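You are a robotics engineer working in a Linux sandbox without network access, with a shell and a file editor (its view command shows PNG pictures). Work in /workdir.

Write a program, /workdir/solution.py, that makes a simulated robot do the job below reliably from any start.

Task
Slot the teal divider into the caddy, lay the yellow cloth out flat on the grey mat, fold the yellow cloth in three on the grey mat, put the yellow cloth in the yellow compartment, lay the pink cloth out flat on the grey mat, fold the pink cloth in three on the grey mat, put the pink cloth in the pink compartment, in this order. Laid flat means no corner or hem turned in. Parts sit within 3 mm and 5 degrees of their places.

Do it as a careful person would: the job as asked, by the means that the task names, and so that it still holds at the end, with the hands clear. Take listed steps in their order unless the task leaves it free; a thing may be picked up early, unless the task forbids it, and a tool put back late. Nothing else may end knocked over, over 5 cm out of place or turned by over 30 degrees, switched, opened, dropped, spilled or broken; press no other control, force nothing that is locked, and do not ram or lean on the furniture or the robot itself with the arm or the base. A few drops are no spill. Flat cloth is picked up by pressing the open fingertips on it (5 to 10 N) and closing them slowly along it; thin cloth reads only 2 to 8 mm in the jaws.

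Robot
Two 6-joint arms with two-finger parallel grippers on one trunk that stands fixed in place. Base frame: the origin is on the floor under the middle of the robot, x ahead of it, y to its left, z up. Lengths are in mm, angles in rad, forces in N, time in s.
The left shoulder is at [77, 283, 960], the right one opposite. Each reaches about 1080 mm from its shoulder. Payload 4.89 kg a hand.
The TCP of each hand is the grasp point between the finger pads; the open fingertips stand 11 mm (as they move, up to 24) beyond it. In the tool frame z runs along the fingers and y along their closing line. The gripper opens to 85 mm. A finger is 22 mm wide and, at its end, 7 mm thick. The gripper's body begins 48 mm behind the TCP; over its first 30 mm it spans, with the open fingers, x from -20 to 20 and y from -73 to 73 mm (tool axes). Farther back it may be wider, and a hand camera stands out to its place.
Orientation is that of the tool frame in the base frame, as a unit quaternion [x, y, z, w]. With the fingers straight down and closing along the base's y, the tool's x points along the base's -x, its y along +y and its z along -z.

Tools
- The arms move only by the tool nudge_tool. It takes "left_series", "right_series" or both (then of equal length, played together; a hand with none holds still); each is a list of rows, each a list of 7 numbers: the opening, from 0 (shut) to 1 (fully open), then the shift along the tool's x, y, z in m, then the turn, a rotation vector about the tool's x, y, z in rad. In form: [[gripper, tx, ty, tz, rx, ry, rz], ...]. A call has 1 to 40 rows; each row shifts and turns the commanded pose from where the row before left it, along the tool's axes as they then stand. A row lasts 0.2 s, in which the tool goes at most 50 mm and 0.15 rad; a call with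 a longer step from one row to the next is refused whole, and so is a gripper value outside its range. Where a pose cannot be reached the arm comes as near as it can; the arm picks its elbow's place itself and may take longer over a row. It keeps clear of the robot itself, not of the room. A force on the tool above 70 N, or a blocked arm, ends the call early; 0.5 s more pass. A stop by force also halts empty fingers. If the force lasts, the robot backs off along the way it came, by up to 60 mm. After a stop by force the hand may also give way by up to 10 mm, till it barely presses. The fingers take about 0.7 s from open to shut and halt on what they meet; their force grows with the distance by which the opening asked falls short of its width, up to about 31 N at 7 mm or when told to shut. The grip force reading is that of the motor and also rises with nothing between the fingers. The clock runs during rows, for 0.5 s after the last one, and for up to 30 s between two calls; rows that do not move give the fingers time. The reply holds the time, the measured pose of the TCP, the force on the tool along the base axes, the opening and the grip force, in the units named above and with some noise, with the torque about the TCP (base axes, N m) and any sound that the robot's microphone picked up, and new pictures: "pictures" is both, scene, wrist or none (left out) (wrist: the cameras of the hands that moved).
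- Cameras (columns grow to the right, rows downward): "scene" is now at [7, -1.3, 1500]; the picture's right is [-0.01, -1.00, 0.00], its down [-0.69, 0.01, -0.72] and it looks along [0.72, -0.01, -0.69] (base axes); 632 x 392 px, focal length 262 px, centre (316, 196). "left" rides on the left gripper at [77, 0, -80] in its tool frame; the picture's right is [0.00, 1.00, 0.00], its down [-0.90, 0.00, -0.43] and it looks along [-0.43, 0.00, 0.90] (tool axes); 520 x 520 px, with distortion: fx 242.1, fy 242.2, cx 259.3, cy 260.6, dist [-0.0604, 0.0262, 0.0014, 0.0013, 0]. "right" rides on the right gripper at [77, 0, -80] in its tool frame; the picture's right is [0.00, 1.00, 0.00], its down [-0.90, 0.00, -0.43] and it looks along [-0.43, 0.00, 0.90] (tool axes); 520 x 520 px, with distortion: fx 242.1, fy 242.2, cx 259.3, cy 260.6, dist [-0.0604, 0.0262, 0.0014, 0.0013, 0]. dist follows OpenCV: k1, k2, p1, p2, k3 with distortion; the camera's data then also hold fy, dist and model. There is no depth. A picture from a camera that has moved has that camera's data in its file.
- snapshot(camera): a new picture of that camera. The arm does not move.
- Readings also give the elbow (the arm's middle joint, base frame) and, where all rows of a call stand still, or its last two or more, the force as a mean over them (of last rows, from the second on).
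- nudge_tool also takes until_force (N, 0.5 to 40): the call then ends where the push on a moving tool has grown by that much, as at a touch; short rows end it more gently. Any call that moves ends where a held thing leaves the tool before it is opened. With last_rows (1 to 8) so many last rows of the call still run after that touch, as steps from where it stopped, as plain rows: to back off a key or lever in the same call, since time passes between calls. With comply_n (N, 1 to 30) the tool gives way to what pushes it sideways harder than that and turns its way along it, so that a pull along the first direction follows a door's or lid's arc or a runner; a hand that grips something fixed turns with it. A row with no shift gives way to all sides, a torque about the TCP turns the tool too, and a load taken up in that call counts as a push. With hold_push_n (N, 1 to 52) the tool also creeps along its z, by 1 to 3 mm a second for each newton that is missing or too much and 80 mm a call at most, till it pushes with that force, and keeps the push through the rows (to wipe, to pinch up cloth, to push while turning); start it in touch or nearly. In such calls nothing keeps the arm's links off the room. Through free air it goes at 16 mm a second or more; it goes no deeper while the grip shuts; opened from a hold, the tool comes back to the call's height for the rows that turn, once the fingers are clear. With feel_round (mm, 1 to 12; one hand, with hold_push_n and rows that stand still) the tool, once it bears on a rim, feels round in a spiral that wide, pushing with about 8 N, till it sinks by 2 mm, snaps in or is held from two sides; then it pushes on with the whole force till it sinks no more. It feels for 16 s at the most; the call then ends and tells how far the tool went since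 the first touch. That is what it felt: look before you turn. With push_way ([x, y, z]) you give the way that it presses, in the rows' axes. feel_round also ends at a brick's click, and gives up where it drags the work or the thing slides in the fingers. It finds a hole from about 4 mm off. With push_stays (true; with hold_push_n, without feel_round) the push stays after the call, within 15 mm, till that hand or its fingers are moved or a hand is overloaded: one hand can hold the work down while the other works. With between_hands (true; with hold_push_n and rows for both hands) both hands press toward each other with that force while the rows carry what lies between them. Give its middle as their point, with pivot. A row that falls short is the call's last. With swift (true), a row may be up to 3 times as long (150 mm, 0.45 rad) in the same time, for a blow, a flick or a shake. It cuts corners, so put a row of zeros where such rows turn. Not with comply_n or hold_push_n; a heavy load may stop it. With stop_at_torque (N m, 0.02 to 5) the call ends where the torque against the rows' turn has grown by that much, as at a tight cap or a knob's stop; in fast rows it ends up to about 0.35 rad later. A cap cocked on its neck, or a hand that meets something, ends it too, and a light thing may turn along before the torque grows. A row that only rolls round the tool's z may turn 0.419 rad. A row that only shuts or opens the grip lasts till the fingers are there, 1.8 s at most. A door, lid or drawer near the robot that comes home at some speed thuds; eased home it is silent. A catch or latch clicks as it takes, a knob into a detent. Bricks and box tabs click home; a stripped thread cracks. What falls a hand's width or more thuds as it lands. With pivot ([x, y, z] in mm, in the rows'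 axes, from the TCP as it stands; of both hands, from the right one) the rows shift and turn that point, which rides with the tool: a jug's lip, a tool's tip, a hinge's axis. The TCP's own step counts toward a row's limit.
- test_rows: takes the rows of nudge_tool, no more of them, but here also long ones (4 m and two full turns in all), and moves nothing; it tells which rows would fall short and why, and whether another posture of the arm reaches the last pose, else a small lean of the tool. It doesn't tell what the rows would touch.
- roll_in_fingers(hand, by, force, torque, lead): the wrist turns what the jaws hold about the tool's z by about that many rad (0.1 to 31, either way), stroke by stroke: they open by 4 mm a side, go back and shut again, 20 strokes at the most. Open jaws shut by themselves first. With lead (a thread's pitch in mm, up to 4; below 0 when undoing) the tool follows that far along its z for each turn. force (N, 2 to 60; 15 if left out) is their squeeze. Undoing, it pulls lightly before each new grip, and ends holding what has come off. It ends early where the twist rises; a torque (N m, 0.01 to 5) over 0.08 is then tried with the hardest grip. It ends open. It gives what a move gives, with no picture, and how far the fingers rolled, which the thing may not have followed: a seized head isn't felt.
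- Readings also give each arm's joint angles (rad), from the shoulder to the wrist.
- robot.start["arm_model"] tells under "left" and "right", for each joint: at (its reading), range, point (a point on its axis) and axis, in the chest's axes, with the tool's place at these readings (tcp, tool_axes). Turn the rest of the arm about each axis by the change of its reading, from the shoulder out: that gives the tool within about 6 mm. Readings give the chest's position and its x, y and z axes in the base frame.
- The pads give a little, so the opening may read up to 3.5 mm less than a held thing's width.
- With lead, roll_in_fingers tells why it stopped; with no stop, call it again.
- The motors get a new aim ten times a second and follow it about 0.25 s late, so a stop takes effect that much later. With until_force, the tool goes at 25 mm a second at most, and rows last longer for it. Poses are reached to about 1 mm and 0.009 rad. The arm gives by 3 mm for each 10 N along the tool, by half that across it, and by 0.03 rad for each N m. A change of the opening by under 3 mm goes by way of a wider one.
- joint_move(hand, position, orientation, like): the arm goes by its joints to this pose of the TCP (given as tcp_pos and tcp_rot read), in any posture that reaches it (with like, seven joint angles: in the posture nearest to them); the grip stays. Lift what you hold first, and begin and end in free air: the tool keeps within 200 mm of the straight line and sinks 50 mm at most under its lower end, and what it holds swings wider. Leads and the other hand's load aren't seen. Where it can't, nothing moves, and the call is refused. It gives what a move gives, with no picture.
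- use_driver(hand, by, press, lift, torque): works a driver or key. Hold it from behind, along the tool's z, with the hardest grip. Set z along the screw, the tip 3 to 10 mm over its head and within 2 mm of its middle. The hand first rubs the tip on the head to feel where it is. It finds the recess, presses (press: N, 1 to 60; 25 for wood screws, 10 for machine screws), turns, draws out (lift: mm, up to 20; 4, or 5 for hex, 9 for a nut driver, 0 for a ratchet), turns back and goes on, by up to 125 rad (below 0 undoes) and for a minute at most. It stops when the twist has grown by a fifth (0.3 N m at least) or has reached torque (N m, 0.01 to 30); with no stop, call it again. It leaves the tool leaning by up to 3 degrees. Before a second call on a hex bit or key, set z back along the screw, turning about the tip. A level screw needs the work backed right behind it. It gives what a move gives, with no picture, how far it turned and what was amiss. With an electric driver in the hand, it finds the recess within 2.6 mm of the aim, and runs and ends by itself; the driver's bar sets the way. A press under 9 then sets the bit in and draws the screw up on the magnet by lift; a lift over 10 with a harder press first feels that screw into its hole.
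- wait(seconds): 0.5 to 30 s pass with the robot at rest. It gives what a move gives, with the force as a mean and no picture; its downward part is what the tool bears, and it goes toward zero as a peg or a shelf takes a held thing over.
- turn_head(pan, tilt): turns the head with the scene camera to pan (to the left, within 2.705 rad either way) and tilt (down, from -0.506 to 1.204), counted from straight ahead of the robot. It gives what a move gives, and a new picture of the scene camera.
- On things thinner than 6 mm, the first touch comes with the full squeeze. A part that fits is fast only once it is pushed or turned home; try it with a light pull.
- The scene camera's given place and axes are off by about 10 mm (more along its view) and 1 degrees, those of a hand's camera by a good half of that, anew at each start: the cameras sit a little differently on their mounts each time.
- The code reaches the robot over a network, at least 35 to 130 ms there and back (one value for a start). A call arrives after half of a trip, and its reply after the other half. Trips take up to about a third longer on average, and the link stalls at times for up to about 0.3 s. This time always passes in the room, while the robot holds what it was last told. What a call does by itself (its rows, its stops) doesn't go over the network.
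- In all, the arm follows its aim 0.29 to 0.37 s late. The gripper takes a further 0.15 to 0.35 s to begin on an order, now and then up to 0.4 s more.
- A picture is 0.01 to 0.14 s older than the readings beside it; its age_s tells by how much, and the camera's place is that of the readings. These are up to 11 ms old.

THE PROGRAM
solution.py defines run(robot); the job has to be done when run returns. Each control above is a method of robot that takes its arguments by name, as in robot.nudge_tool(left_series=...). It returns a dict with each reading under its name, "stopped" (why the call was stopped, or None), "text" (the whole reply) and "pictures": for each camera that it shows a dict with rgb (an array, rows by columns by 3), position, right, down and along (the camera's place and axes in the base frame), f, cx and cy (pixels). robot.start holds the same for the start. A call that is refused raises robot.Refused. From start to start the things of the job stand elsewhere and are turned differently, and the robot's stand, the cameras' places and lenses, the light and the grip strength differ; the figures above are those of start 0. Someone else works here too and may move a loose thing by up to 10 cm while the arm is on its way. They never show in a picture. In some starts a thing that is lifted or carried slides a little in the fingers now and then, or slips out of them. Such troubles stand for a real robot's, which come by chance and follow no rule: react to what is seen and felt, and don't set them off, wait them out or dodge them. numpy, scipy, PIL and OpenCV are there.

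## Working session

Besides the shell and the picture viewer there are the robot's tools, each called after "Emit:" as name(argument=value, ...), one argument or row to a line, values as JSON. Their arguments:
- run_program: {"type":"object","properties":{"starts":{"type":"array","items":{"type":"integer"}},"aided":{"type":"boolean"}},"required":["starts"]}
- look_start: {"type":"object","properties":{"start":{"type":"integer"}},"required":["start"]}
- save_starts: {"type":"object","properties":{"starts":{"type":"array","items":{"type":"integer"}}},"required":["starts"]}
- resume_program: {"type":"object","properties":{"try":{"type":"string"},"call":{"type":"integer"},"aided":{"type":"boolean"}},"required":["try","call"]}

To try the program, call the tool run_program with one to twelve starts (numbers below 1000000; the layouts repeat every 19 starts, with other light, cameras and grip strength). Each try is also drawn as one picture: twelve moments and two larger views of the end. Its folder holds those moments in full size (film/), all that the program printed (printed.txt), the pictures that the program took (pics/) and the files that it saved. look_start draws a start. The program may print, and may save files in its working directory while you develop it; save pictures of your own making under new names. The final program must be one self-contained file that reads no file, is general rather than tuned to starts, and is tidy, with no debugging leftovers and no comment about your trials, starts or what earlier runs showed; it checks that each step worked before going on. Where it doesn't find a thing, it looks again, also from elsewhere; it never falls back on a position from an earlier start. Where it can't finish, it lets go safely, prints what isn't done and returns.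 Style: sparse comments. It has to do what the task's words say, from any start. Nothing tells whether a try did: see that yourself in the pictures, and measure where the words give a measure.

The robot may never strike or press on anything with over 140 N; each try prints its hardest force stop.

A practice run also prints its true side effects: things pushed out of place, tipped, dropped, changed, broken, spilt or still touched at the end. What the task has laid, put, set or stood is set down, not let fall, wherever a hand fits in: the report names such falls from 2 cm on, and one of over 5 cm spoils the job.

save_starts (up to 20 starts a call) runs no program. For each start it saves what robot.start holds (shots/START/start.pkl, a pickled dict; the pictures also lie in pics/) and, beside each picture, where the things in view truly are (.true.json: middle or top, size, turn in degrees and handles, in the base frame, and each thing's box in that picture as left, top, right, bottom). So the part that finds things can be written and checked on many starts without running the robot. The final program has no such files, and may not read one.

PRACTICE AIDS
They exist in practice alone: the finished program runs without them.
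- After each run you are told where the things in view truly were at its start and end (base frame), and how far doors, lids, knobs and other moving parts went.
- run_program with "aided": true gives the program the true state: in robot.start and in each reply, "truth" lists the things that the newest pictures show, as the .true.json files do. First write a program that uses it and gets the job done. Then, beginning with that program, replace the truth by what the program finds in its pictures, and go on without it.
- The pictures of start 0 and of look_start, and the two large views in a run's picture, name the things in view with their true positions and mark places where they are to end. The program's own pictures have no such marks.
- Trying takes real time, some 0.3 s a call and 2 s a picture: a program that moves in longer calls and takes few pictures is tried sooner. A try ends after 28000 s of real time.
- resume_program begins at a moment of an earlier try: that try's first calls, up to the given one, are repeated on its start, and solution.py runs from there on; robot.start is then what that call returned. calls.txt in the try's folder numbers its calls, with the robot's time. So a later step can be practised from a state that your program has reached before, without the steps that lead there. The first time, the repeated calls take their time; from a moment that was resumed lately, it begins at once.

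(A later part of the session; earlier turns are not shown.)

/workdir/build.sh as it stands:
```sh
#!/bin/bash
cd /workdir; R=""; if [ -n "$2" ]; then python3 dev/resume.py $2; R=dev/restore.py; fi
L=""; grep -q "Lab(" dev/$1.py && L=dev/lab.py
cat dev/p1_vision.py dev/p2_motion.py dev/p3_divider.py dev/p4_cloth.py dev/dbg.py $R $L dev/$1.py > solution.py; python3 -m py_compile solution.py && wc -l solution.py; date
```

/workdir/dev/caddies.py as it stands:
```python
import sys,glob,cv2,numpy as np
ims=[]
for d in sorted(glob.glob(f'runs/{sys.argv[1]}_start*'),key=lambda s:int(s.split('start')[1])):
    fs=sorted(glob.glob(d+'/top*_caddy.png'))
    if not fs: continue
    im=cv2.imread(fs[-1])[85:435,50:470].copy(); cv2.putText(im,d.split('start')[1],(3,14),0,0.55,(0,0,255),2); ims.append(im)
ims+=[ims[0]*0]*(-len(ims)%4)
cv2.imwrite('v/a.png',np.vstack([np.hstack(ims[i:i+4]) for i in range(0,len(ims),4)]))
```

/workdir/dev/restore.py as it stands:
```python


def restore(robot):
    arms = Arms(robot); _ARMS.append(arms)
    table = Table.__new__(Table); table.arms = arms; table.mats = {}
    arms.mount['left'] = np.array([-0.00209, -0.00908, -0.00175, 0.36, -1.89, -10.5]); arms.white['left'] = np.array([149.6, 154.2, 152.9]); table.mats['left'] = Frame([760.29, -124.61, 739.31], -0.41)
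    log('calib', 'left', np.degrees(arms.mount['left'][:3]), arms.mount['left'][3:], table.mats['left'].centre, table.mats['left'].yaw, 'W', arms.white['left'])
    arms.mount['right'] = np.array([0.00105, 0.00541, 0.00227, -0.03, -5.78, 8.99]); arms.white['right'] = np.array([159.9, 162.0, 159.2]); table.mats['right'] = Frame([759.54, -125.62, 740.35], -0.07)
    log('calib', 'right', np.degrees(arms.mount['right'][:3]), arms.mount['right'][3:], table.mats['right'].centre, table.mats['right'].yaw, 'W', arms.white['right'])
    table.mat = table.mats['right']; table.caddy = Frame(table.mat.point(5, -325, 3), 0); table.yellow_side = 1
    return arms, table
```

View /workdir/v/a.png

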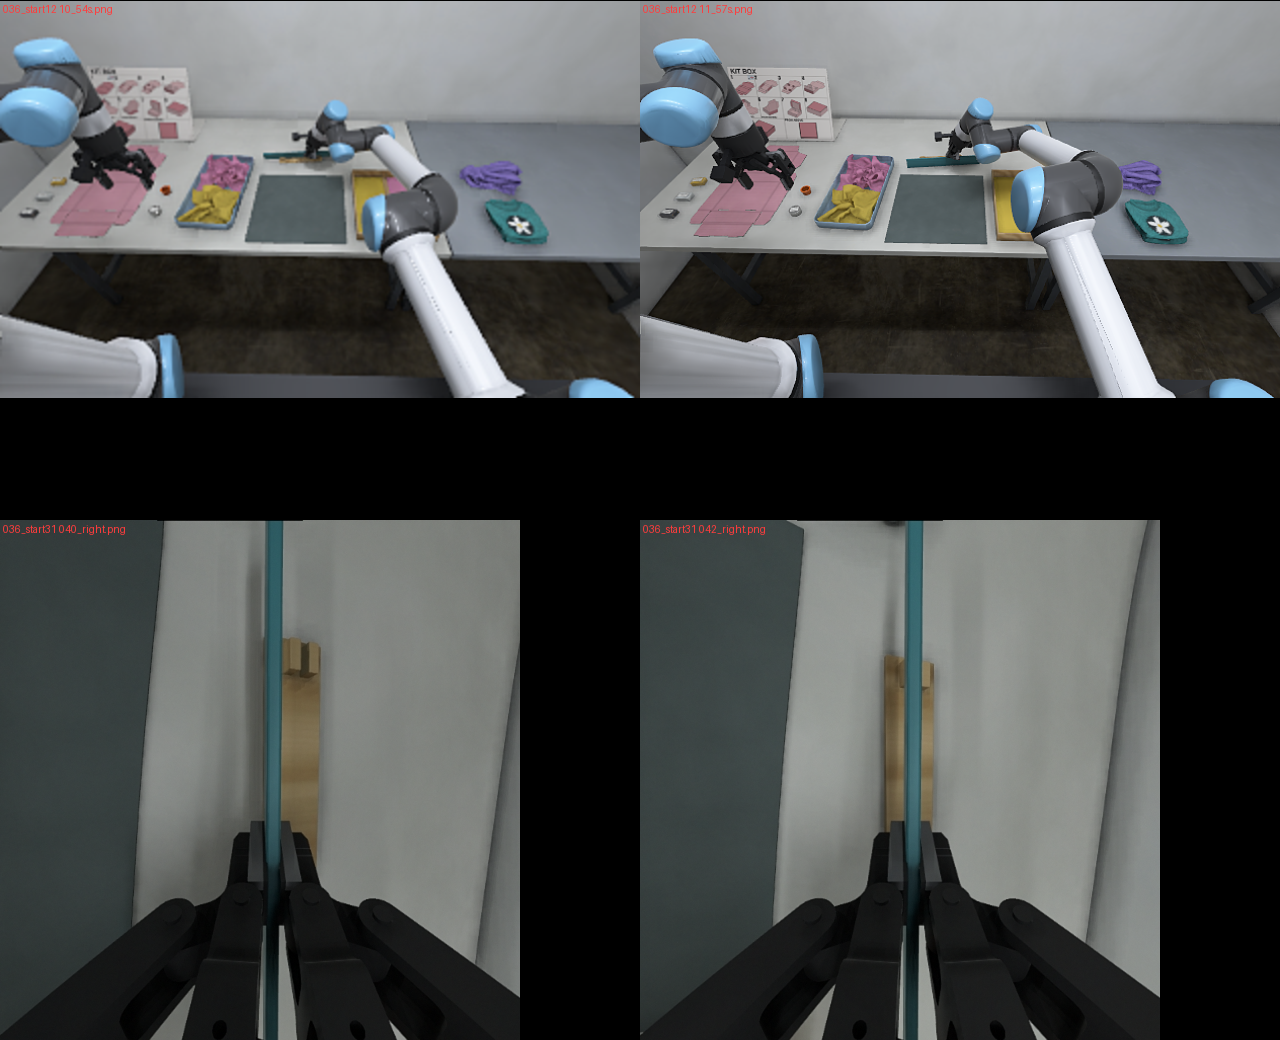

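```bash
cd /workdir && for d in runs/*_start12 ; do echo $d $(grep -hE "LOST" $d/log.txt $d/printed.txt 2>/dev/null| cut -c1-60| tr '\n' '|'); done; echo; for d in runs/0[23]*_start*; do awk -v d=$d '/closed/{c=$1} /LOST/{ if (c && $1-c<40) print d, c, $0}' $d/log.txt 2>/dev/null; done; grep -l "seated True" runs/*/log.txt | wc -l
```

```text
runs/005_start12
runs/007_start12
runs/008_start12
runs/009_start12
runs/010_start12 63.2 LOST ['right'] [0.0] time_s: 63.2|
runs/012_start12
runs/019_start12
runs/022_start12
runs/036_start12 57.3 LOST ['right'] [0.1]|

runs/023_start73 66.5   69.3    LOST ['right'] [0.2]
runs/029_start80 81.9   84.0    LOST ['right'] [0.0]
runs/031_start98 59.7   62.0    LOST ['right'] [0.1]
runs/036_start12 54.2   57.3    LOST ['right'] [0.1]
72
```

```bash
cd /workdir && ./build.sh e0
```

```text
1698 solution.py
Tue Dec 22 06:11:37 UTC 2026
```

Emit:
run_program(
  starts=[135,154,173,192,12,128,114,129,131,188,146,162],
  aided=true,
)

```text
start 135: the program ran to its end; ended at 486 s after 248 calls; force stops 0; side effects: none; picture: runs/037_start135/film.png
truly, at the start (base frame, mm): caddy divider middle [1006.0, -160.0, 768.0], turned -91.0 degrees; yellow cloth middle [709.0, 200.0, 756.0]; grey mat top [760.0, -125.0, 742.0], turned -90.0 degrees; yellow compartment top [765.0, -385.0, 745.0], turned -90.0 degrees; pink cloth middle [883.0, 183.0, 757.0]; pink compartment top [765.0, -515.0, 745.0], turned -90.0 degrees; cloth caddy middle [765.0, -450.0, 760.0], turned -90.0 degrees; tin middle [715.0, 370.0, 749.0], turned -78.0 degrees; wash tub middle [798.0, 193.0, 757.0], turned -96.0 degrees; pink box right front ear middle [689.0, 468.0, 741.0], turned to -0.0 degrees (shut 90.0, open 0.0);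 ring cutter middle [815.0, 370.0, 750.0], turned -90.0 degrees
truly, at the end (base frame, mm): caddy divider middle [769.0, -452.0, 767.0], turned -1.0 degrees; yellow cloth middle [774.0, -383.0, 751.0]; grey mat top [760.0, -125.0, 742.0], turned -90.0 degrees; yellow compartment top [770.0, -387.0, 745.0], turned -91.0 degrees; pink cloth middle [770.0, -483.0, 759.0]; pink compartment top [768.0, -517.0, 745.0], turned -91.0 degrees; pink box inner wall middle [633.0, 580.0, 741.0], turned to -0.0 degrees (shut 90.0, open 0.0); pink box right front ear middle [689.0, 468.0, 741.0], turned to -0.0 degrees (shut 90.0, open 0.0); pink box wall top middle [661.0, 580.0, 741.0], turned to -0.0 degrees (shut 90.0, open 0.0); tin middle [715.0, 370.0, 749.0], turned -78.0 degrees; pink box front wall middle [690.0, 580.0, 741.0], turned to -0.0 degrees (shut 90.0, open 0.0); cloth caddy middle [769.0, -452.0, 760.0], turned -91.0 degrees; pink box right side middle [791.0, 468.0, 741.0], turned to 0.0 degrees (shut 90.0, open 0.0); pink box left front ear middle [689.0, 691.0, 741.0], turned to -0.0 degrees (shut 90.0, open 0.0)
truly, parts that move: pink box right front ear turns from 90 (shut) to 0 (open) degrees: -0 at the start, -0 to -0 on the way, -0 at the end; pink box inner wall turns from 90 (shut) to 0 (open) degrees: -0 at the start, -0 to -0 on the way, -0 at the end; pink box wall top turns from 90 (shut) to 0 (open) degrees: -0 at the start, -0 to -0 on the way, -0 at the end; pink box front wall turns from 90 (shut) to 0 (open) degrees: -0 at the start, -0 to -0 on the way, -0 at the end; pink box right side turns from 90 (shut) to 0 (open) degrees: 0 at the start, 0 to 0 on the way, 0 at the end; pink box left front ear turns from 90 (shut) to 0 (open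) degrees: -0 at the start, -0 to -0 on the way, -0 at the end; pink box right back ear turns from 90 (shut) to 0 (open) degrees: 0 at the start, 0 to 0 on the way, 0 at the end; pink box right lid wing turns from 90 (shut) to 0 (open) degrees: 0 at the start, 0 to 0 on the way, 0 at the end

start 154: the program ran to its end; ended at 679 s after 328 calls; force stops 0; side effects: none; picture: runs/037_start154/film.png
truly, at the start (base frame, mm): caddy divider middle [1006.0, -160.0, 768.0], turned -91.0 degrees; yellow cloth middle [709.0, 200.0, 756.0]; grey mat top [760.0, -125.0, 742.0], turned -90.0 degrees; yellow compartment top [765.0, -385.0, 745.0], turned -90.0 degrees; pink cloth middle [883.0, 183.0, 757.0]; pink compartment top [765.0, -515.0, 745.0], turned -90.0 degrees; tin middle [715.0, 370.0, 749.0], turned -78.0 degrees; wash tub middle [798.0, 193.0, 757.0], turned -96.0 degrees; ring cutter middle [815.0, 370.0, 750.0], turned -90.0 degrees; cloth caddy middle [765.0, -450.0, 760.0], turned -90.0 degrees; pink box right front ear middle [689.0, 468.0, 741.0], turned to -0.0 degrees (shut 90.0, open 0.0); pink box right side middle [791.0, 468.0, 741.0], turned to 0.0 degrees (shut 90.0, open 0.0); pink box right back ear middle [893.0, 468.0, 741.0], turned to 0.0 degrees (shut 90.0, open 0.0); pink box wall top middle [661.0, 580.0, 741.0], turned to -0.0 degrees (shut 90.0, open 0.0); pink box front wall middle [690.0, 580.0, 741.0], turned to -0.0 degrees (shut 90.0, open 0.0); pink box inner wall middle [633.0, 580.0, 741.0], turned to -0.0 degrees (shut 90.0, open 0.0)
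truly, at the end (base frame, mm): caddy divider middle [769.0, -449.0, 767.0], turned 0.0 degrees; yellow cloth middle [775.0, -381.0, 753.0]; grey mat top [760.0, -125.0, 742.0], turned -90.0 degrees; yellow compartment top [769.0, -384.0, 745.0], turned -90.0 degrees; pink cloth middle [756.0, -488.0, 761.0]; pink compartment top [768.0, -514.0, 745.0], turned -90.0 degrees; pink box inner wall middle [633.0, 580.0, 741.0], turned to -0.0 degrees (shut 90.0, open 0.0); pink box right front ear middle [689.0, 468.0, 741.0], turned to -0.0 degrees (shut 90.0, open 0.0); pink box wall top middle [661.0, 580.0, 741.0], turned to -0.0 degrees (shut 90.0, open 0.0); tin middle [715.0, 370.0, 749.0], turned -78.0 degrees; pink box front wall middle [690.0, 580.0, 741.0], turned to -0.0 degrees (shut 90.0, open 0.0); cloth caddy middle [769.0, -449.0, 760.0], turned -90.0 degrees; pink box right side middle [791.0, 468.0, 741.0], turned to 0.0 degrees (shut 90.0, open 0.0); pink box left front ear middle [689.0, 691.0, 741.0], turned to -0.0 degrees (shut 90.0, open 0.0)
truly, parts that move: pink box right front ear turns from 90 (shut) to 0 (open) degrees: -0 at the start, -0 to -0 on the way, -0 at the end; pink box right side turns from 90 (shut) to 0 (open) degrees: 0 at the start, 0 to 0 on the way, 0 at the end; pink box right back ear turns from 90 (shut) to 0 (open) degrees: 0 at the start, 0 to 0 on the way, 0 at the end; pink box wall top turns from 90 (shut) to 0 (open) degrees: -0 at the start, -0 to -0 on the way, -0 at the end; pink box front wall turns from 90 (shut) to 0 (open) degrees: -0 at the start, -0 to -0 on the way, -0 at the end; pink box inner wall turns from 90 (shut) to 0 (open) degrees: -0 at the start, -0 to -0 on the way, -0 at the end; pink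 box left front ear turns from 90 (shut) to 0 (open) degrees: -0 at the start, -0 to -0 on the way, -0 at the end; pink box right lid wing turns from 90 (shut) to 0 (open) degrees: 0 at the start, 0 to 0 on the way, 0 at the end

start 173: the program ran to its end; ended at 620 s after 319 calls; force stops 0; side effects: none; picture: runs/037_start173/film.png
truly, at the start (base frame, mm): caddy divider middle [1006.0, -160.0, 768.0], turned -91.0 degrees; yellow cloth middle [709.0, 200.0, 756.0]; grey mat top [760.0, -125.0, 742.0], turned -90.0 degrees; yellow compartment top [765.0, -385.0, 745.0], turned -90.0 degrees; pink cloth middle [883.0, 183.0, 757.0]; pink compartment top [765.0, -515.0, 745.0], turned -90.0 degrees; tin middle [715.0, 370.0, 749.0], turned -78.0 degrees; wash tub middle [798.0, 193.0, 757.0], turned -96.0 degrees; ring cutter middle [815.0, 370.0, 750.0], turned -90.0 degrees; pink box right front ear middle [689.0, 468.0, 741.0], turned to -0.0 degrees (shut 90.0, open 0.0); cloth caddy middle [765.0, -450.0, 760.0], turned -90.0 degrees; pink box right side middle [791.0, 468.0, 741.0], turned to 0.0 degrees (shut 90.0, open 0.0); pink box right back ear middle [893.0, 468.0, 741.0], turned to 0.0 degrees (shut 90.0, open 0.0); pink box front wall middle [690.0, 580.0, 741.0], turned to -0.0 degrees (shut 90.0, open 0.0); pink box wall top middle [661.0, 580.0, 741.0], turned to -0.0 degrees (shut 90.0, open 0.0); pink box inner wall middle [633.0, 580.0, 741.0], turned to -0.0 degrees (shut 90.0, open 0.0)
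truly, at the end (base frame, mm): caddy divider middle [769.0, -451.0, 767.0], turned 0.0 degrees; yellow cloth middle [769.0, -387.0, 751.0]; grey mat top [760.0, -125.0, 742.0], turned -90.0 degrees; yellow compartment top [768.0, -386.0, 745.0], turned -90.0 degrees; pink cloth middle [762.0, -479.0, 757.0]; pink compartment top [768.0, -516.0, 745.0], turned -90.0 degrees; pink box inner wall middle [633.0, 580.0, 741.0], turned to -0.0 degrees (shut 90.0, open 0.0); pink box right front ear middle [689.0, 468.0, 741.0], turned to -0.0 degrees (shut 90.0, open 0.0); pink box wall top middle [661.0, 580.0, 741.0], turned to -0.0 degrees (shut 90.0, open 0.0); tin middle [715.0, 370.0, 749.0], turned -78.0 degrees; pink box front wall middle [690.0, 580.0, 741.0], turned to -0.0 degrees (shut 90.0, open 0.0); cloth caddy middle [768.0, -451.0, 760.0], turned -90.0 degrees; pink box right side middle [791.0, 468.0, 741.0], turned to 0.0 degrees (shut 90.0, open 0.0); pink box left front ear middle [689.0, 691.0, 741.0], turned to -0.0 degrees (shut 90.0, open 0.0)
truly, parts that move: pink box right front ear turns from 90 (shut) to 0 (open) degrees: -0 at the start, -0 to -0 on the way, -0 at the end; pink box right side turns from 90 (shut) to 0 (open) degrees: 0 at the start, 0 to 0 on the way, 0 at the end; pink box right back ear turns from 90 (shut) to 0 (open) degrees: 0 at the start, 0 to 0 on the way, 0 at the end; pink box front wall turns from 90 (shut) to 0 (open) degrees: -0 at the start, -0 to -0 on the way, -0 at the end; pink box wall top turns from 90 (shut) to 0 (open) degrees: -0 at the start, -0 to -0 on the way, -0 at the end; pink box inner wall turns from 90 (shut) to 0 (open) degrees: -0 at the start, -0 to -0 on the way, -0 at the end; pink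 box left front ear turns from 90 (shut) to 0 (open) degrees: -0 at the start, -0 to -0 on the way, -0 at the end; pink box right lid wing turns from 90 (shut) to 0 (open) degrees: 0 at the start, 0 to 0 on the way, 0 at the end

start 192: the program ran to its end; ended at 619 s after 312 calls; force stops 0; side effects: none; picture: runs/037_start192/film.png
truly, at the start (base frame, mm): caddy divider middle [1006.0, -160.0, 768.0], turned -91.0 degrees; yellow cloth middle [709.0, 200.0, 756.0]; grey mat top [760.0, -125.0, 742.0], turned -90.0 degrees; yellow compartment top [765.0, -385.0, 745.0], turned -90.0 degrees; pink cloth middle [883.0, 183.0, 757.0]; pink compartment top [765.0, -515.0, 745.0], turned -90.0 degrees; wash tub middle [798.0, 193.0, 757.0], turned -96.0 degrees; tin middle [715.0, 370.0, 749.0], turned -78.0 degrees; cloth caddy middle [765.0, -450.0, 760.0], turned -90.0 degrees
truly, at the end (base frame, mm): caddy divider middle [769.0, -451.0, 767.0], turned -1.0 degrees; yellow cloth middle [757.0, -382.0, 751.0]; grey mat top [760.0, -125.0, 742.0], turned -90.0 degrees; yellow compartment top [769.0, -386.0, 745.0], turned -91.0 degrees; pink cloth middle [765.0, -500.0, 750.0]; pink compartment top [767.0, -516.0, 745.0], turned -91.0 degrees; pink box inner wall middle [633.0, 580.0, 741.0], turned to -0.0 degrees (shut 90.0, open 0.0); pink box right front ear middle [689.0, 468.0, 741.0], turned to -0.0 degrees (shut 90.0, open 0.0); pink box wall top middle [661.0, 580.0, 741.0], turned to -0.0 degrees (shut 90.0, open 0.0); tin middle [715.0, 370.0, 749.0], turned -78.0 degrees; pink box front wall middle [690.0, 580.0, 741.0], turned to -0.0 degrees (shut 90.0, open 0.0); cloth caddy middle [768.0, -451.0, 760.0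], turned -91.0 degrees; pink box right side middle [791.0, 468.0, 741.0], turned to 0.0 degrees (shut 90.0, open 0.0); pink box left front ear middle [689.0, 691.0, 741.0], turned to -0.0 degrees (shut 90.0, open 0.0)
truly, parts that move: pink box inner wall turns from 90 (shut) to 0 (open) degrees: -0 at the start, -0 to -0 on the way, -0 at the end; pink box right front ear turns from 90 (shut) to 0 (open) degrees: -0 at the start, -0 to -0 on the way, -0 at the end; pink box wall top turns from 90 (shut) to 0 (open) degrees: -0 at the start, -0 to -0 on the way, -0 at the end; pink box front wall turns from 90 (shut) to 0 (open) degrees: -0 at the start, -0 to -0 on the way, -0 at the end; pink box right side turns from 90 (shut) to 0 (open) degrees: 0 at the start, 0 to 0 on the way, 0 at the end; pink box left front ear turns from 90 (shut) to 0 (open) degrees: -0 at the start, -0 to -0 on the way, -0 at the end; pink box right back ear turns from 90 (shut) to 0 (open) degrees: 0 at the start, 0 to 0 on the way, 0 at the end; pink box right lid wing turns from 90 (shut) to 0 (open) degrees: 0 at the start, 0 to 0 on the way, 0 at the end

start 12: the program ran to its end; ended at 530 s after 262 calls; force stops 0; side effects: none; picture: runs/037_start12/film.png
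truly, at the start (base frame, mm): caddy divider middle [958.0, 84.0, 768.0], turned -84.0 degrees; yellow cloth middle [685.0, 377.0, 756.0]; grey mat top [710.0, 75.0, 742.0], turned -90.0 degrees; yellow compartment top [715.0, -185.0, 745.0], turned -90.0 degrees; pink cloth middle [859.0, 370.0, 757.0]; pink compartment top [715.0, -315.0, 745.0], turned -90.0 degrees; cloth caddy middle [715.0, -250.0, 760.0], turned -90.0 degrees; wash tub middle [774.0, 375.0, 757.0], turned -93.0 degrees; tin middle [665.0, 570.0, 749.0], turned -78.0 degrees; ring cutter middle [765.0, 570.0, 750.0], turned -90.0 degrees; pink box right front ear middle [639.0, 668.0, 741.0], turned to -0.0 degrees (shut 90.0, open 0.0)
truly, at the end (base frame, mm): caddy divider middle [720.0, -251.0, 767.0], turned 0.0 degrees; yellow cloth middle [723.0, -178.0, 752.0]; grey mat top [710.0, 75.0, 742.0], turned -90.0 degrees; yellow compartment top [721.0, -186.0, 745.0], turned -90.0 degrees; pink cloth middle [715.0, -311.0, 752.0]; pink compartment top [721.0, -316.0, 745.0], turned -90.0 degrees; tin middle [665.0, 570.0, 749.0], turned -78.0 degrees; folded teal t-shirt middle [646.0, -656.0, 770.0], turned -89.0 degrees; folded teal t-shirt middle [643.0, -665.0, 750.0], turned -91.0 degrees; pink box right front ear middle [639.0, 668.0, 741.0], turned to -0.0 degrees (shut 90.0, open 0.0); wash tub middle [774.0, 375.0, 757.0], turned -93.0 degrees; cloth caddy middle [721.0, -251.0, 760.0], turned -90.0 degrees; ring cutter middle [765.0, 570.0, 750.0], turned -90.0 degrees
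truly, parts that move: pink box right front ear turns from 90 (shut) to 0 (open) degrees: -0 at the start, -0 to -0 on the way, -0 at the end; pink box right side turns from 90 (shut) to 0 (open) degrees: 0 at the start, 0 to 0 on the way, 0 at the end; pink box right back ear turns from 90 (shut) to 0 (open) degrees: 0 at the start, 0 to 0 on the way, 0 at the end; pink box right lid wing turns from 90 (shut) to 0 (open) degrees: 0 at the start, 0 to 0 on the way, 0 at the end; pink box front wall turns from 90 (shut) to 0 (open) degrees: -0 at the start, -0 to -0 on the way, -0 at the end; pink box wall top turns from 90 (shut) to 0 (open) degrees: -0 at the start, -0 to -0 on the way, -0 at the end; pink box inner wall turns from 90 (shut) to 0 (open) degrees: -0 at the start, -0 to -0 on the way, -0 at the end; pink box back wall turns from 90 (shut) to 0 (open) degrees: -0 at the start, -0 to -0 on the way, -0 at the end

start 128: the program ran to its end; ended at 427 s after 222 calls; force stops 0; side effects: none; picture: runs/037_start128/film.png
truly, at the start (base frame, mm): caddy divider middle [961.0, -185.0, 768.0], turned -109.0 degrees; yellow cloth middle [633.0, 209.0, 756.0]; grey mat top [710.0, -75.0, 742.0], turned -90.0 degrees; yellow compartment top [715.0, -335.0, 745.0], turned -90.0 degrees; pink cloth middle [807.0, 207.0, 757.0]; pink compartment top [715.0, -465.0, 745.0], turned -90.0 degrees; wash tub middle [722.0, 210.0, 757.0], turned -91.0 degrees; tin middle [665.0, 420.0, 749.0], turned -78.0 degrees; cloth caddy middle [715.0, -400.0, 760.0], turned -90.0 degrees; ring cutter middle [765.0, 420.0, 750.0], turned -90.0 degrees; pink box right front ear middle [639.0, 518.0, 741.0], turned to -0.0 degrees (shut 90.0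, open 0.0)
truly, at the end (base frame, mm): caddy divider middle [716.0, -399.0, 767.0], turned 0.0 degrees; yellow cloth middle [713.0, -336.0, 749.0]; grey mat top [710.0, -75.0, 742.0], turned -90.0 degrees; yellow compartment top [716.0, -334.0, 745.0], turned -90.0 degrees; pink cloth middle [718.0, -465.0, 749.0]; pink compartment top [716.0, -464.0, 745.0], turned -90.0 degrees; tin middle [665.0, 420.0, 749.0], turned -78.0 degrees; pink box right front ear middle [639.0, 518.0, 741.0], turned to -0.0 degrees (shut 90.0, open 0.0); pink box inner wall middle [583.0, 630.0, 741.0], turned to -0.0 degrees (shut 90.0, open 0.0); cloth caddy middle [716.0, -399.0, 760.0], turned -90.0 degrees; pink box wall top middle [611.0, 630.0, 741.0], turned to -0.0 degrees (shut 90.0, open 0.0); pink box front wall middle [640.0, 630.0, 741.0], turned to -0.0 degrees (shut 90.0, open 0.0); pink box right side middle [741.0, 518.0, 741.0], turned to 0.0 degrees (shut 90.0, open 0.0); ring cutter middle [765.0, 420.0, 750.0], turned -90.0 degrees; pink box middle [741.0, 630.0, 741.0], turned -90.0 degrees
truly, parts that move: pink box right front ear turns from 90 (shut) to 0 (open) degrees: -0 at the start, -0 to -0 on the way, -0 at the end; pink box inner wall turns from 90 (shut) to 0 (open) degrees: -0 at the start, -0 to -0 on the way, -0 at the end; pink box wall top turns from 90 (shut) to 0 (open) degrees: -0 at the start, -0 to -0 on the way, -0 at the end; pink box front wall turns from 90 (shut) to 0 (open) degrees: -0 at the start, -0 to -0 on the way, -0 at the end; pink box right side turns from 90 (shut) to 0 (open) degrees: 0 at the start, 0 to 0 on the way, 0 at the end; pink box right back ear turns from 90 (shut) to 0 (open) degrees: 0 at the start, 0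 to 0 on the way, 0 at the end; pink box right lid wing turns from 90 (shut) to 0 (open) degrees: 0 at the start, 0 to 0 on the way, 0 at the end; pink box back wall turns from 90 (shut) to 0 (open) degrees: -0 at the start, -0 to -0 on the way, -0 at the end

start 114: the program ran to its end; ended at 654 s after 317 calls; force stops 0; side effects: none; picture: runs/037_start114/film.png
truly, at the start (base frame, mm): caddy divider middle [1021.0, -112.0, 768.0], turned -69.0 degrees; yellow cloth middle [703.0, 300.0, 756.0]; grey mat top [760.0, -25.0, 742.0], turned -90.0 degrees; yellow compartment top [765.0, -285.0, 745.0], turned -90.0 degrees; pink cloth middle [877.0, 318.0, 757.0]; pink compartment top [765.0, -415.0, 745.0], turned -90.0 degrees; cloth caddy middle [765.0, -350.0, 760.0], turned -90.0 degrees; wash tub middle [792.0, 311.0, 757.0], turned -85.0 degrees; tin middle [715.0, 470.0, 749.0], turned -78.0 degrees; ring cutter middle [815.0, 470.0, 750.0], turned -90.0 degrees; pink box right front ear middle [689.0, 568.0, 741.0], turned to -0.0 degrees (shut 90.0, open 0.0)
truly, at the end (base frame, mm): caddy divider middle [768.0, -348.0, 767.0], turned 0.0 degrees; yellow cloth middle [771.0, -275.0, 753.0]; grey mat top [760.0, -25.0, 742.0], turned -90.0 degrees; yellow compartment top [768.0, -284.0, 745.0], turned -90.0 degrees; pink cloth middle [768.0, -406.0, 752.0]; pink compartment top [768.0, -414.0, 745.0], turned -90.0 degrees; tin middle [715.0, 470.0, 749.0], turned -78.0 degrees; pink box right front ear middle [689.0, 568.0, 741.0], turned to -0.0 degrees (shut 90.0, open 0.0); pink box inner wall middle [633.0, 680.0, 741.0], turned to -0.0 degrees (shut 90.0, open 0.0); cloth caddy middle [768.0, -349.0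, 760.0], turned -90.0 degrees; pink box wall top middle [661.0, 680.0, 741.0], turned to -0.0 degrees (shut 90.0, open 0.0); pink box front wall middle [690.0, 680.0, 741.0], turned to -0.0 degrees (shut 90.0, open 0.0)
truly, parts that move: pink box right front ear turns from 90 (shut) to 0 (open) degrees: -0 at the start, -0 to -0 on the way, -0 at the end; pink box inner wall turns from 90 (shut) to 0 (open) degrees: -0 at the start, -0 to -0 on the way, -0 at the end; pink box wall top turns from 90 (shut) to 0 (open) degrees: -0 at the start, -0 to -0 on the way, -0 at the end; pink box front wall turns from 90 (shut) to 0 (open) degrees: -0 at the start, -0 to -0 on the way, -0 at the end; pink box right side turns from 90 (shut) to 0 (open) degrees: 0 at the start, 0 to 0 on the way, 0 at the end; pink box right back ear turns from 90 (shut) to 0 (open) degrees: 0 at the start, 0 to 0 on the way, 0 at the end; pink box right lid wing turns from 90 (shut) to 0 (open) degrees: 0 at the start, 0 to 0 on the way, 0 at the end; pink box back wall turns from 90 (shut) to 0 (open) degrees: -0 at the start, -0 to -0 on the way, -0 at the end

start 129: the program ran to its end; ended at 520 s after 258 calls; force stops 0; side effects: none; picture: runs/037_start129/film.png
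truly, at the start (base frame, mm): caddy divider middle [924.0, -5.0, 768.0], turned -90.0 degrees; yellow cloth middle [599.0, 382.0, 756.0]; grey mat top [660.0, 75.0, 742.0], turned -90.0 degrees; yellow compartment top [665.0, -185.0, 745.0], turned -90.0 degrees; pink cloth middle [774.0, 379.0, 757.0]; pink compartment top [665.0, -315.0, 745.0], turned -90.0 degrees; wash tub middle [688.0, 382.0, 757.0], turned -92.0 degrees; tin middle [615.0, 570.0, 749.0], turned -78.0 degrees; ring cutter middle [715.0, 570.0, 750.0], turned -90.0 degrees; cloth caddy middle [665.0, -250.0, 760.0], turned -90.0 degrees; pink box right front ear middle [589.0, 668.0, 741.0], turned to -0.0 degrees (shut 90.0, open 0.0); pink box right side middle [691.0, 668.0, 741.0], turned to 0.0 degrees (shut 90.0, open 0.0); pink box right back ear middle [793.0, 668.0, 741.0], turned to 0.0 degrees (shut 90.0, open 0.0)
truly, at the end (base frame, mm): caddy divider middle [668.0, -250.0, 767.0], turned 0.0 degrees; yellow cloth middle [665.0, -185.0, 751.0]; grey mat top [660.0, 75.0, 742.0], turned -90.0 degrees; yellow compartment top [668.0, -185.0, 745.0], turned -90.0 degrees; pink cloth middle [659.0, -310.0, 751.0]; pink compartment top [669.0, -315.0, 745.0], turned -90.0 degrees; tin middle [615.0, 570.0, 749.0], turned -78.0 degrees; wash tub middle [688.0, 382.0, 757.0], turned -92.0 degrees; folded teal t-shirt middle [596.0, -656.0, 770.0], turned -89.0 degrees; folded teal t-shirt middle [593.0, -665.0, 750.0], turned -91.0 degrees; pink box right front ear middle [589.0, 668.0, 741.0], turned to -0.0 degrees (shut 90.0, open 0.0); ring cutter middle [715.0, 570.0, 750.0], turned -90.0 degrees; cloth caddy middle [669.0, -250.0, 760.0], turned -90.0 degrees; pink box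 right side middle [691.0, 668.0, 741.0], turned to 0.0 degrees (shut 90.0, open 0.0)
truly, parts that move: pink box right front ear turns from 90 (shut) to 0 (open) degrees: -0 at the start, -0 to -0 on the way, -0 at the end; pink box right side turns from 90 (shut) to 0 (open) degrees: 0 at the start, 0 to 0 on the way, 0 at the end; pink box right back ear turns from 90 (shut) to 0 (open) degrees: 0 at the start, 0 to 0 on the way, 0 at the end; pink box right lid wing turns from 90 (shut) to 0 (open) degrees: 0 at the start, 0 to 0 on the way, 0 at the end; pink box front wall turns from 90 (shut) to 0 (open) degrees: -0 at the start, -0 to -0 on the way, -0 at the end; pink box wall top turns from 90 (shut) to 0 (open) degrees: -0 at the start, -0 to -0 on the way, -0 at the end; pink box inner wall turns from 90 (shut) to 0 (open) degrees: -0 at the start, -0 to -0 on the way, -0 at the end; pink box back wall turns from 90 (shut) to 0 (open) degrees: -0 at the start, -0 to -0 on the way, -0 at the end

start 131: the program ran to its end; ended at 646 s after 310 calls; force stops 0; side effects: none; picture: runs/037_start131/film.png
truly, at the start (base frame, mm): caddy divider middle [1010.0, -75.0, 768.0], turned -112.0 degrees; yellow cloth middle [702.0, 311.0, 756.0]; grey mat top [760.0, 25.0, 742.0], turned -90.0 degrees; yellow compartment top [765.0, -235.0, 745.0], turned -90.0 degrees; pink cloth middle [876.0, 313.0, 757.0]; pink compartment top [765.0, -365.0, 745.0], turned -90.0 degrees; cloth caddy middle [765.0, -300.0, 760.0], turned -90.0 degrees; tin middle [715.0, 520.0, 749.0], turned -78.0 degrees; wash tub middle [791.0, 314.0, 757.0], turned -90.0 degrees; pink box right front ear middle [689.0, 618.0, 741.0], turned to -0.0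 degrees (shut 90.0, open 0.0); ring cutter middle [815.0, 520.0, 750.0], turned -90.0 degrees; pink box right side middle [791.0, 618.0, 741.0], turned to 0.0 degrees (shut 90.0, open 0.0)
truly, at the end (base frame, mm): caddy divider middle [769.0, -301.0, 767.0], turned 0.0 degrees; yellow cloth middle [770.0, -236.0, 751.0]; grey mat top [760.0, 25.0, 742.0], turned -90.0 degrees; yellow compartment top [770.0, -236.0, 745.0], turned -90.0 degrees; pink cloth middle [770.0, -365.0, 750.0]; pink compartment top [770.0, -366.0, 745.0], turned -90.0 degrees; tin middle [715.0, 520.0, 749.0], turned -78.0 degrees; pink box right front ear middle [689.0, 618.0, 741.0], turned to -0.0 degrees (shut 90.0, open 0.0); cloth caddy middle [770.0, -301.0, 760.0], turned -90.0 degrees; folded teal t-shirt middle [696.0, -706.0, 770.0], turned -89.0 degrees
truly, parts that move: pink box right front ear turns from 90 (shut) to 0 (open) degrees: -0 at the start, -0 to -0 on the way, -0 at the end; pink box right side turns from 90 (shut) to 0 (open) degrees: 0 at the start, 0 to 0 on the way, 0 at the end; pink box inner wall turns from 90 (shut) to 0 (open) degrees: -0 at the start, -0 to -0 on the way, -0 at the end; pink box right back ear turns from 90 (shut) to 0 (open) degrees: 0 at the start, 0 to 0 on the way, 0 at the end; pink box right lid wing turns from 90 (shut) to 0 (open) degrees: 0 at the start, 0 to 0 on the way, 0 at the end; pink box front wall turns from 90 (shut) to 0 (open) degrees: -0 at the start, -0 to -0 on the way, -0 at the end; pink box wall top turns from 90 (shut) to 0 (open) degrees: -0 at the start, -0 to -0 on the way, -0 at the end; pink box back wall turns from 90 (shut) to 0 (open) degrees: -0 at the start, -0 to -0 on the way, -0 at the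 end

start 188: the program ran to its end; ended at 441 s after 221 calls; force stops 0; side effects: none; picture: runs/037_start188/film.png
truly, at the start (base frame, mm): caddy divider middle [1010.0, -75.0, 768.0], turned -112.0 degrees; yellow cloth middle [702.0, 311.0, 756.0]; grey mat top [760.0, 25.0, 742.0], turned -90.0 degrees; yellow compartment top [765.0, -235.0, 745.0], turned -90.0 degrees; pink cloth middle [876.0, 313.0, 757.0]; pink compartment top [765.0, -365.0, 745.0], turned -90.0 degrees; wash tub middle [791.0, 314.0, 757.0], turned -90.0 degrees; tin middle [715.0, 520.0, 749.0], turned -78.0 degrees; cloth caddy middle [765.0, -300.0, 760.0], turned -90.0 degrees; ring cutter middle [815.0, 520.0, 750.0], turned -90.0 degrees; pink box right front ear middle [689.0, 618.0, 741.0], turned to -0.0 degrees (shut 90.0, open 0.0); pink box right side middle [791.0, 618.0, 741.0], turned to 0.0 degrees (shut 90.0, open 0.0)
truly, at the end (base frame, mm): caddy divider middle [769.0, -301.0, 767.0], turned 0.0 degrees; yellow cloth middle [773.0, -240.0, 750.0]; grey mat top [760.0, 25.0, 742.0], turned -90.0 degrees; yellow compartment top [770.0, -235.0, 745.0], turned -90.0 degrees; pink cloth middle [771.0, -367.0, 750.0]; pink compartment top [770.0, -365.0, 745.0], turned -90.0 degrees; tin middle [715.0, 520.0, 749.0], turned -78.0 degrees; pink box right front ear middle [689.0, 618.0, 741.0], turned to -0.0 degrees (shut 90.0, open 0.0); cloth caddy middle [770.0, -300.0, 760.0], turned -90.0 degrees; folded teal t-shirt middle [696.0, -706.0, 770.0], turned -89.0 degrees
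truly, parts that move: pink box right front ear turns from 90 (shut) to 0 (open) degrees: -0 at the start, -0 to -0 on the way, -0 at the end; pink box right side turns from 90 (shut) to 0 (open) degrees: 0 at the start, 0 to 0 on the way, 0 at the end; pink box inner wall turns from 90 (shut) to 0 (open) degrees: -0 at the start, -0 to -0 on the way, -0 at the end; pink box right back ear turns from 90 (shut) to 0 (open) degrees: 0 at the start, 0 to 0 on the way, 0 at the end; pink box right lid wing turns from 90 (shut) to 0 (open) degrees: 0 at the start, 0 to 0 on the way, 0 at the end; pink box front wall turns from 90 (shut) to 0 (open) degrees: -0 at the start, -0 to -0 on the way, -0 at the end; pink box wall top turns from 90 (shut) to 0 (open) degrees: -0 at the start, -0 to -0 on the way, -0 at the end; pink box back wall turns from 90 (shut) to 0 (open) degrees: -0 at the start, -0 to -0 on the way, -0 at the end

start 146: the program ran to its end; ended at 528 s after 262 calls; force stops 0; side effects: none; picture: runs/037_start146/film.png
truly, at the start (base frame, mm): caddy divider middle [880.0, -11.0, 768.0], turned -95.0 degrees; yellow cloth middle [648.0, 277.0, 756.0]; grey mat top [660.0, -25.0, 742.0], turned -90.0 degrees; yellow compartment top [665.0, -285.0, 745.0], turned -90.0 degrees; pink cloth middle [818.0, 314.0, 757.0]; pink compartment top [665.0, -415.0, 745.0], turned -90.0 degrees; wash tub middle [734.0, 298.0, 757.0], turned -79.0 degrees; cloth caddy middle [665.0, -350.0, 760.0], turned -90.0 degrees; ring cutter middle [715.0, 470.0, 750.0], turned -90.0 degrees; tin middle [615.0, 470.0, 749.0], turned -78.0 degrees; pink box right side middle [691.0, 568.0, 741.0], turned to 0.0 degrees (shut 90.0, open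 0.0); pink box right front ear middle [589.0, 568.0, 741.0], turned to -0.0 degrees (shut 90.0, open 0.0)
truly, at the end (base frame, mm): caddy divider middle [669.0, -349.0, 767.0], turned 0.0 degrees; yellow cloth middle [667.0, -282.0, 750.0]; grey mat top [660.0, -25.0, 742.0], turned -90.0 degrees; yellow compartment top [669.0, -284.0, 745.0], turned -90.0 degrees; pink cloth middle [669.0, -416.0, 750.0]; pink compartment top [669.0, -414.0, 745.0], turned -90.0 degrees; tin middle [615.0, 470.0, 749.0], turned -78.0 degrees; pink box right front ear middle [589.0, 568.0, 741.0], turned to -0.0 degrees (shut 90.0, open 0.0); cloth caddy middle [669.0, -349.0, 760.0], turned -90.0 degrees; ring cutter middle [715.0, 470.0, 750.0], turned -90.0 degrees; pink box inner wall middle [533.0, 680.0, 741.0], turned to -0.0 degrees (shut 90.0, open 0.0); pink box right side middle [691.0, 568.0, 741.0], turned to 0.0 degrees (shut 90.0, open 0.0); pink box wall top middle [561.0, 680.0, 741.0], turned to -0.0 degrees (shut 90.0, open 0.0); pink box front wall middle [590.0, 680.0, 741.0], turned to -0.0 degrees (shut 90.0, open 0.0); wash tub middle [734.0, 297.0, 757.0], turned -79.0 degrees; folded teal t-shirt middle [596.0, -756.0, 770.0], turned -89.0 degrees
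truly, parts that move: pink box right side turns from 90 (shut) to 0 (open) degrees: 0 at the start, 0 to 0 on the way, 0 at the end; pink box right front ear turns from 90 (shut) to 0 (open) degrees: -0 at the start, -0 to -0 on the way, -0 at the end; pink box inner wall turns from 90 (shut) to 0 (open) degrees: -0 at the start, -0 to -0 on the way, -0 at the end; pink box wall top turns from 90 (shut) to 0 (open) degrees: -0 at the start, -0 to -0 on the way, -0 at the end; pink box front wall turns from 90 (shut) to 0 (open) degrees: -0 at the start, -0 to -0 on the way, -0 at the end; pink box right back ear turns from 90 (shut) to 0 (open) degrees: 0 at the start, 0 to 0 on the way, 0 at the end; pink box right lid wing turns from 90 (shut) to 0 (open) degrees: 0 at the start, 0 to 0 on the way, 0 at the end; pink box back wall turns from 90 (shut) to 0 (open) degrees: -0 at the start, -0 to -0 on the way, -0 at the end

start 162: the program ran to its end; ended at 639 s after 318 calls; force stops 0; side effects: none; picture: runs/037_start162/film.png
truly, at the start (base frame, mm): caddy divider middle [891.0, 35.0, 768.0], turned -101.0 degrees; yellow cloth middle [673.0, 321.0, 756.0]; grey mat top [660.0, 25.0, 742.0], turned -90.0 degrees; yellow compartment top [665.0, -235.0, 745.0], turned -90.0 degrees; pink cloth middle [848.0, 313.0, 757.0]; pink compartment top [665.0, -365.0, 745.0], turned -90.0 degrees; cloth caddy middle [665.0, -300.0, 760.0], turned -90.0 degrees; tin middle [615.0, 520.0, 749.0], turned -78.0 degrees; wash tub middle [762.0, 319.0, 757.0], turned -94.0 degrees; ring cutter middle [715.0, 520.0, 750.0], turned -90.0 degrees; pink box right front ear middle [589.0, 618.0, 741.0], turned to -0.0 degrees (shut 90.0,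 open 0.0); pink box right side middle [691.0, 618.0, 741.0], turned to 0.0 degrees (shut 90.0, open 0.0); pink box right back ear middle [793.0, 618.0, 741.0], turned to 0.0 degrees (shut 90.0, open 0.0)
truly, at the end (base frame, mm): caddy divider middle [670.0, -299.0, 767.0], turned 0.0 degrees; yellow cloth middle [667.0, -240.0, 753.0]; grey mat top [660.0, 25.0, 742.0], turned -90.0 degrees; yellow compartment top [669.0, -235.0, 745.0], turned -90.0 degrees; pink cloth middle [669.0, -368.0, 749.0]; pink compartment top [670.0, -365.0, 745.0], turned -90.0 degrees; tin middle [615.0, 520.0, 749.0], turned -78.0 degrees; pink box right front ear middle [589.0, 618.0, 741.0], turned to -0.0 degrees (shut 90.0, open 0.0); cloth caddy middle [670.0, -300.0, 760.0], turned -90.0 degrees; ring cutter middle [715.0, 520.0, 750.0], turned -90.0 degrees; folded teal t-shirt middle [596.0, -706.0, 770.0], turned -89.0 degrees; pink box right side middle [691.0, 618.0, 741.0], turned to 0.0 degrees (shut 90.0, open 0.0); folded teal t-shirt middle [593.0, -715.0, 750.0], turned -91.0 degrees; pink box inner wall middle [533.0, 730.0, 741.0], turned to -0.0 degrees (shut 90.0, open 0.0); pink box wall top middle [561.0, 730.0, 741.0], turned to -0.0 degrees (shut 90.0, open 0.0); wash tub middle [762.0, 319.0, 757.0], turned -94.0 degrees
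truly, parts that move: pink box right front ear turns from 90 (shut) to 0 (open) degrees: -0 at the start, -0 to -0 on the way, -0 at the end; pink box right side turns from 90 (shut) to 0 (open) degrees: 0 at the start, 0 to 0 on the way, 0 at the end; pink box right back ear turns from 90 (shut) to 0 (open) degrees: 0 at the start, 0 to 0 on the way, 0 at the end; pink box inner wall turns from 90 (shut) to 0 (open) degrees: -0 at the start, -0 to -0 on the way, -0 at the end; pink box wall top turns from 90 (shut) to 0 (open) degrees: -0 at the start, -0 to -0 on the way, -0 at the end; pink box front wall turns from 90 (shut) to 0 (open) degrees: -0 at the start, -0 to -0 on the way, -0 at the end; pink box right lid wing turns from 90 (shut) to 0 (open) degrees: 0 at the start, 0 to 0 on the way, 0 at the end; pink box back wall turns from 90 (shut) to 0 (open) degrees: -0 at the start, -0 to -0 on the way, -0 at the end
```

```bash
cd /workdir; for s in 135 154 173 192; do grep -E "lowered|upright|STORED" runs/037_start$s/log.txt | tail -3; done; grep -hE "NOTE|LOST" runs/037_start*/log.txt | awk '{print $2,$3}' | sort | uniq -c; python3 dev/caddies.py 037
```

```text
 465.8   lowered [ 14.72 -47.63   0.  ] [[44.0, 115.0, 52], [24.0, -115.0, 49]]
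 472.5   upright [ 25.57 -38.24   0.  ]
 482.3 STORED 0.37 [] [([[134, 44], [-120, 60], [-121, 2], [101, -18]], 45.0)]
 656.8   lowered [ 15.4  -48.21   0.  ] [[39.0, 112.0, 46], [13.0, -112.0, 35]]
 663.9   upright [ 26.56 -39.98   0.  ]
 674.4 STORED 0.59 [] [([[115, 2], [99, 59], [-136, 67], [-119, -8]], 60.0)]
 600.1   lowered [ 15.39 -47.9    0.  ] [[47.0, 110.0, 53], [25.0, -110.0, 50]]
 606.6   upright [ 25.69 -38.16   0.  ]
 616.3 STORED 0.3 [] [([[121, 18], [121, 61], [-134, 55], [-131, 4]], 48.0)]
 598.4   lowered [ 13.86 -46.65   0.  ] [[39.0, 118.0, 45], [15.0, -116.0, 35]]
 604.9   upright [ 25.27 -38.44   0.  ]
 614.8 STORED 0.29 [] [([[126, -16], [122, 59], [-129, 54], [-122, -50]], 27.0)]
      2 LOST ['left']
      2 LOST ['right']
     14 NOTE regather
     12 NOTE rest
      7 NOTE rock
      2 NOTE set
     18 NOTE squeeze
      1 NOTE string
```

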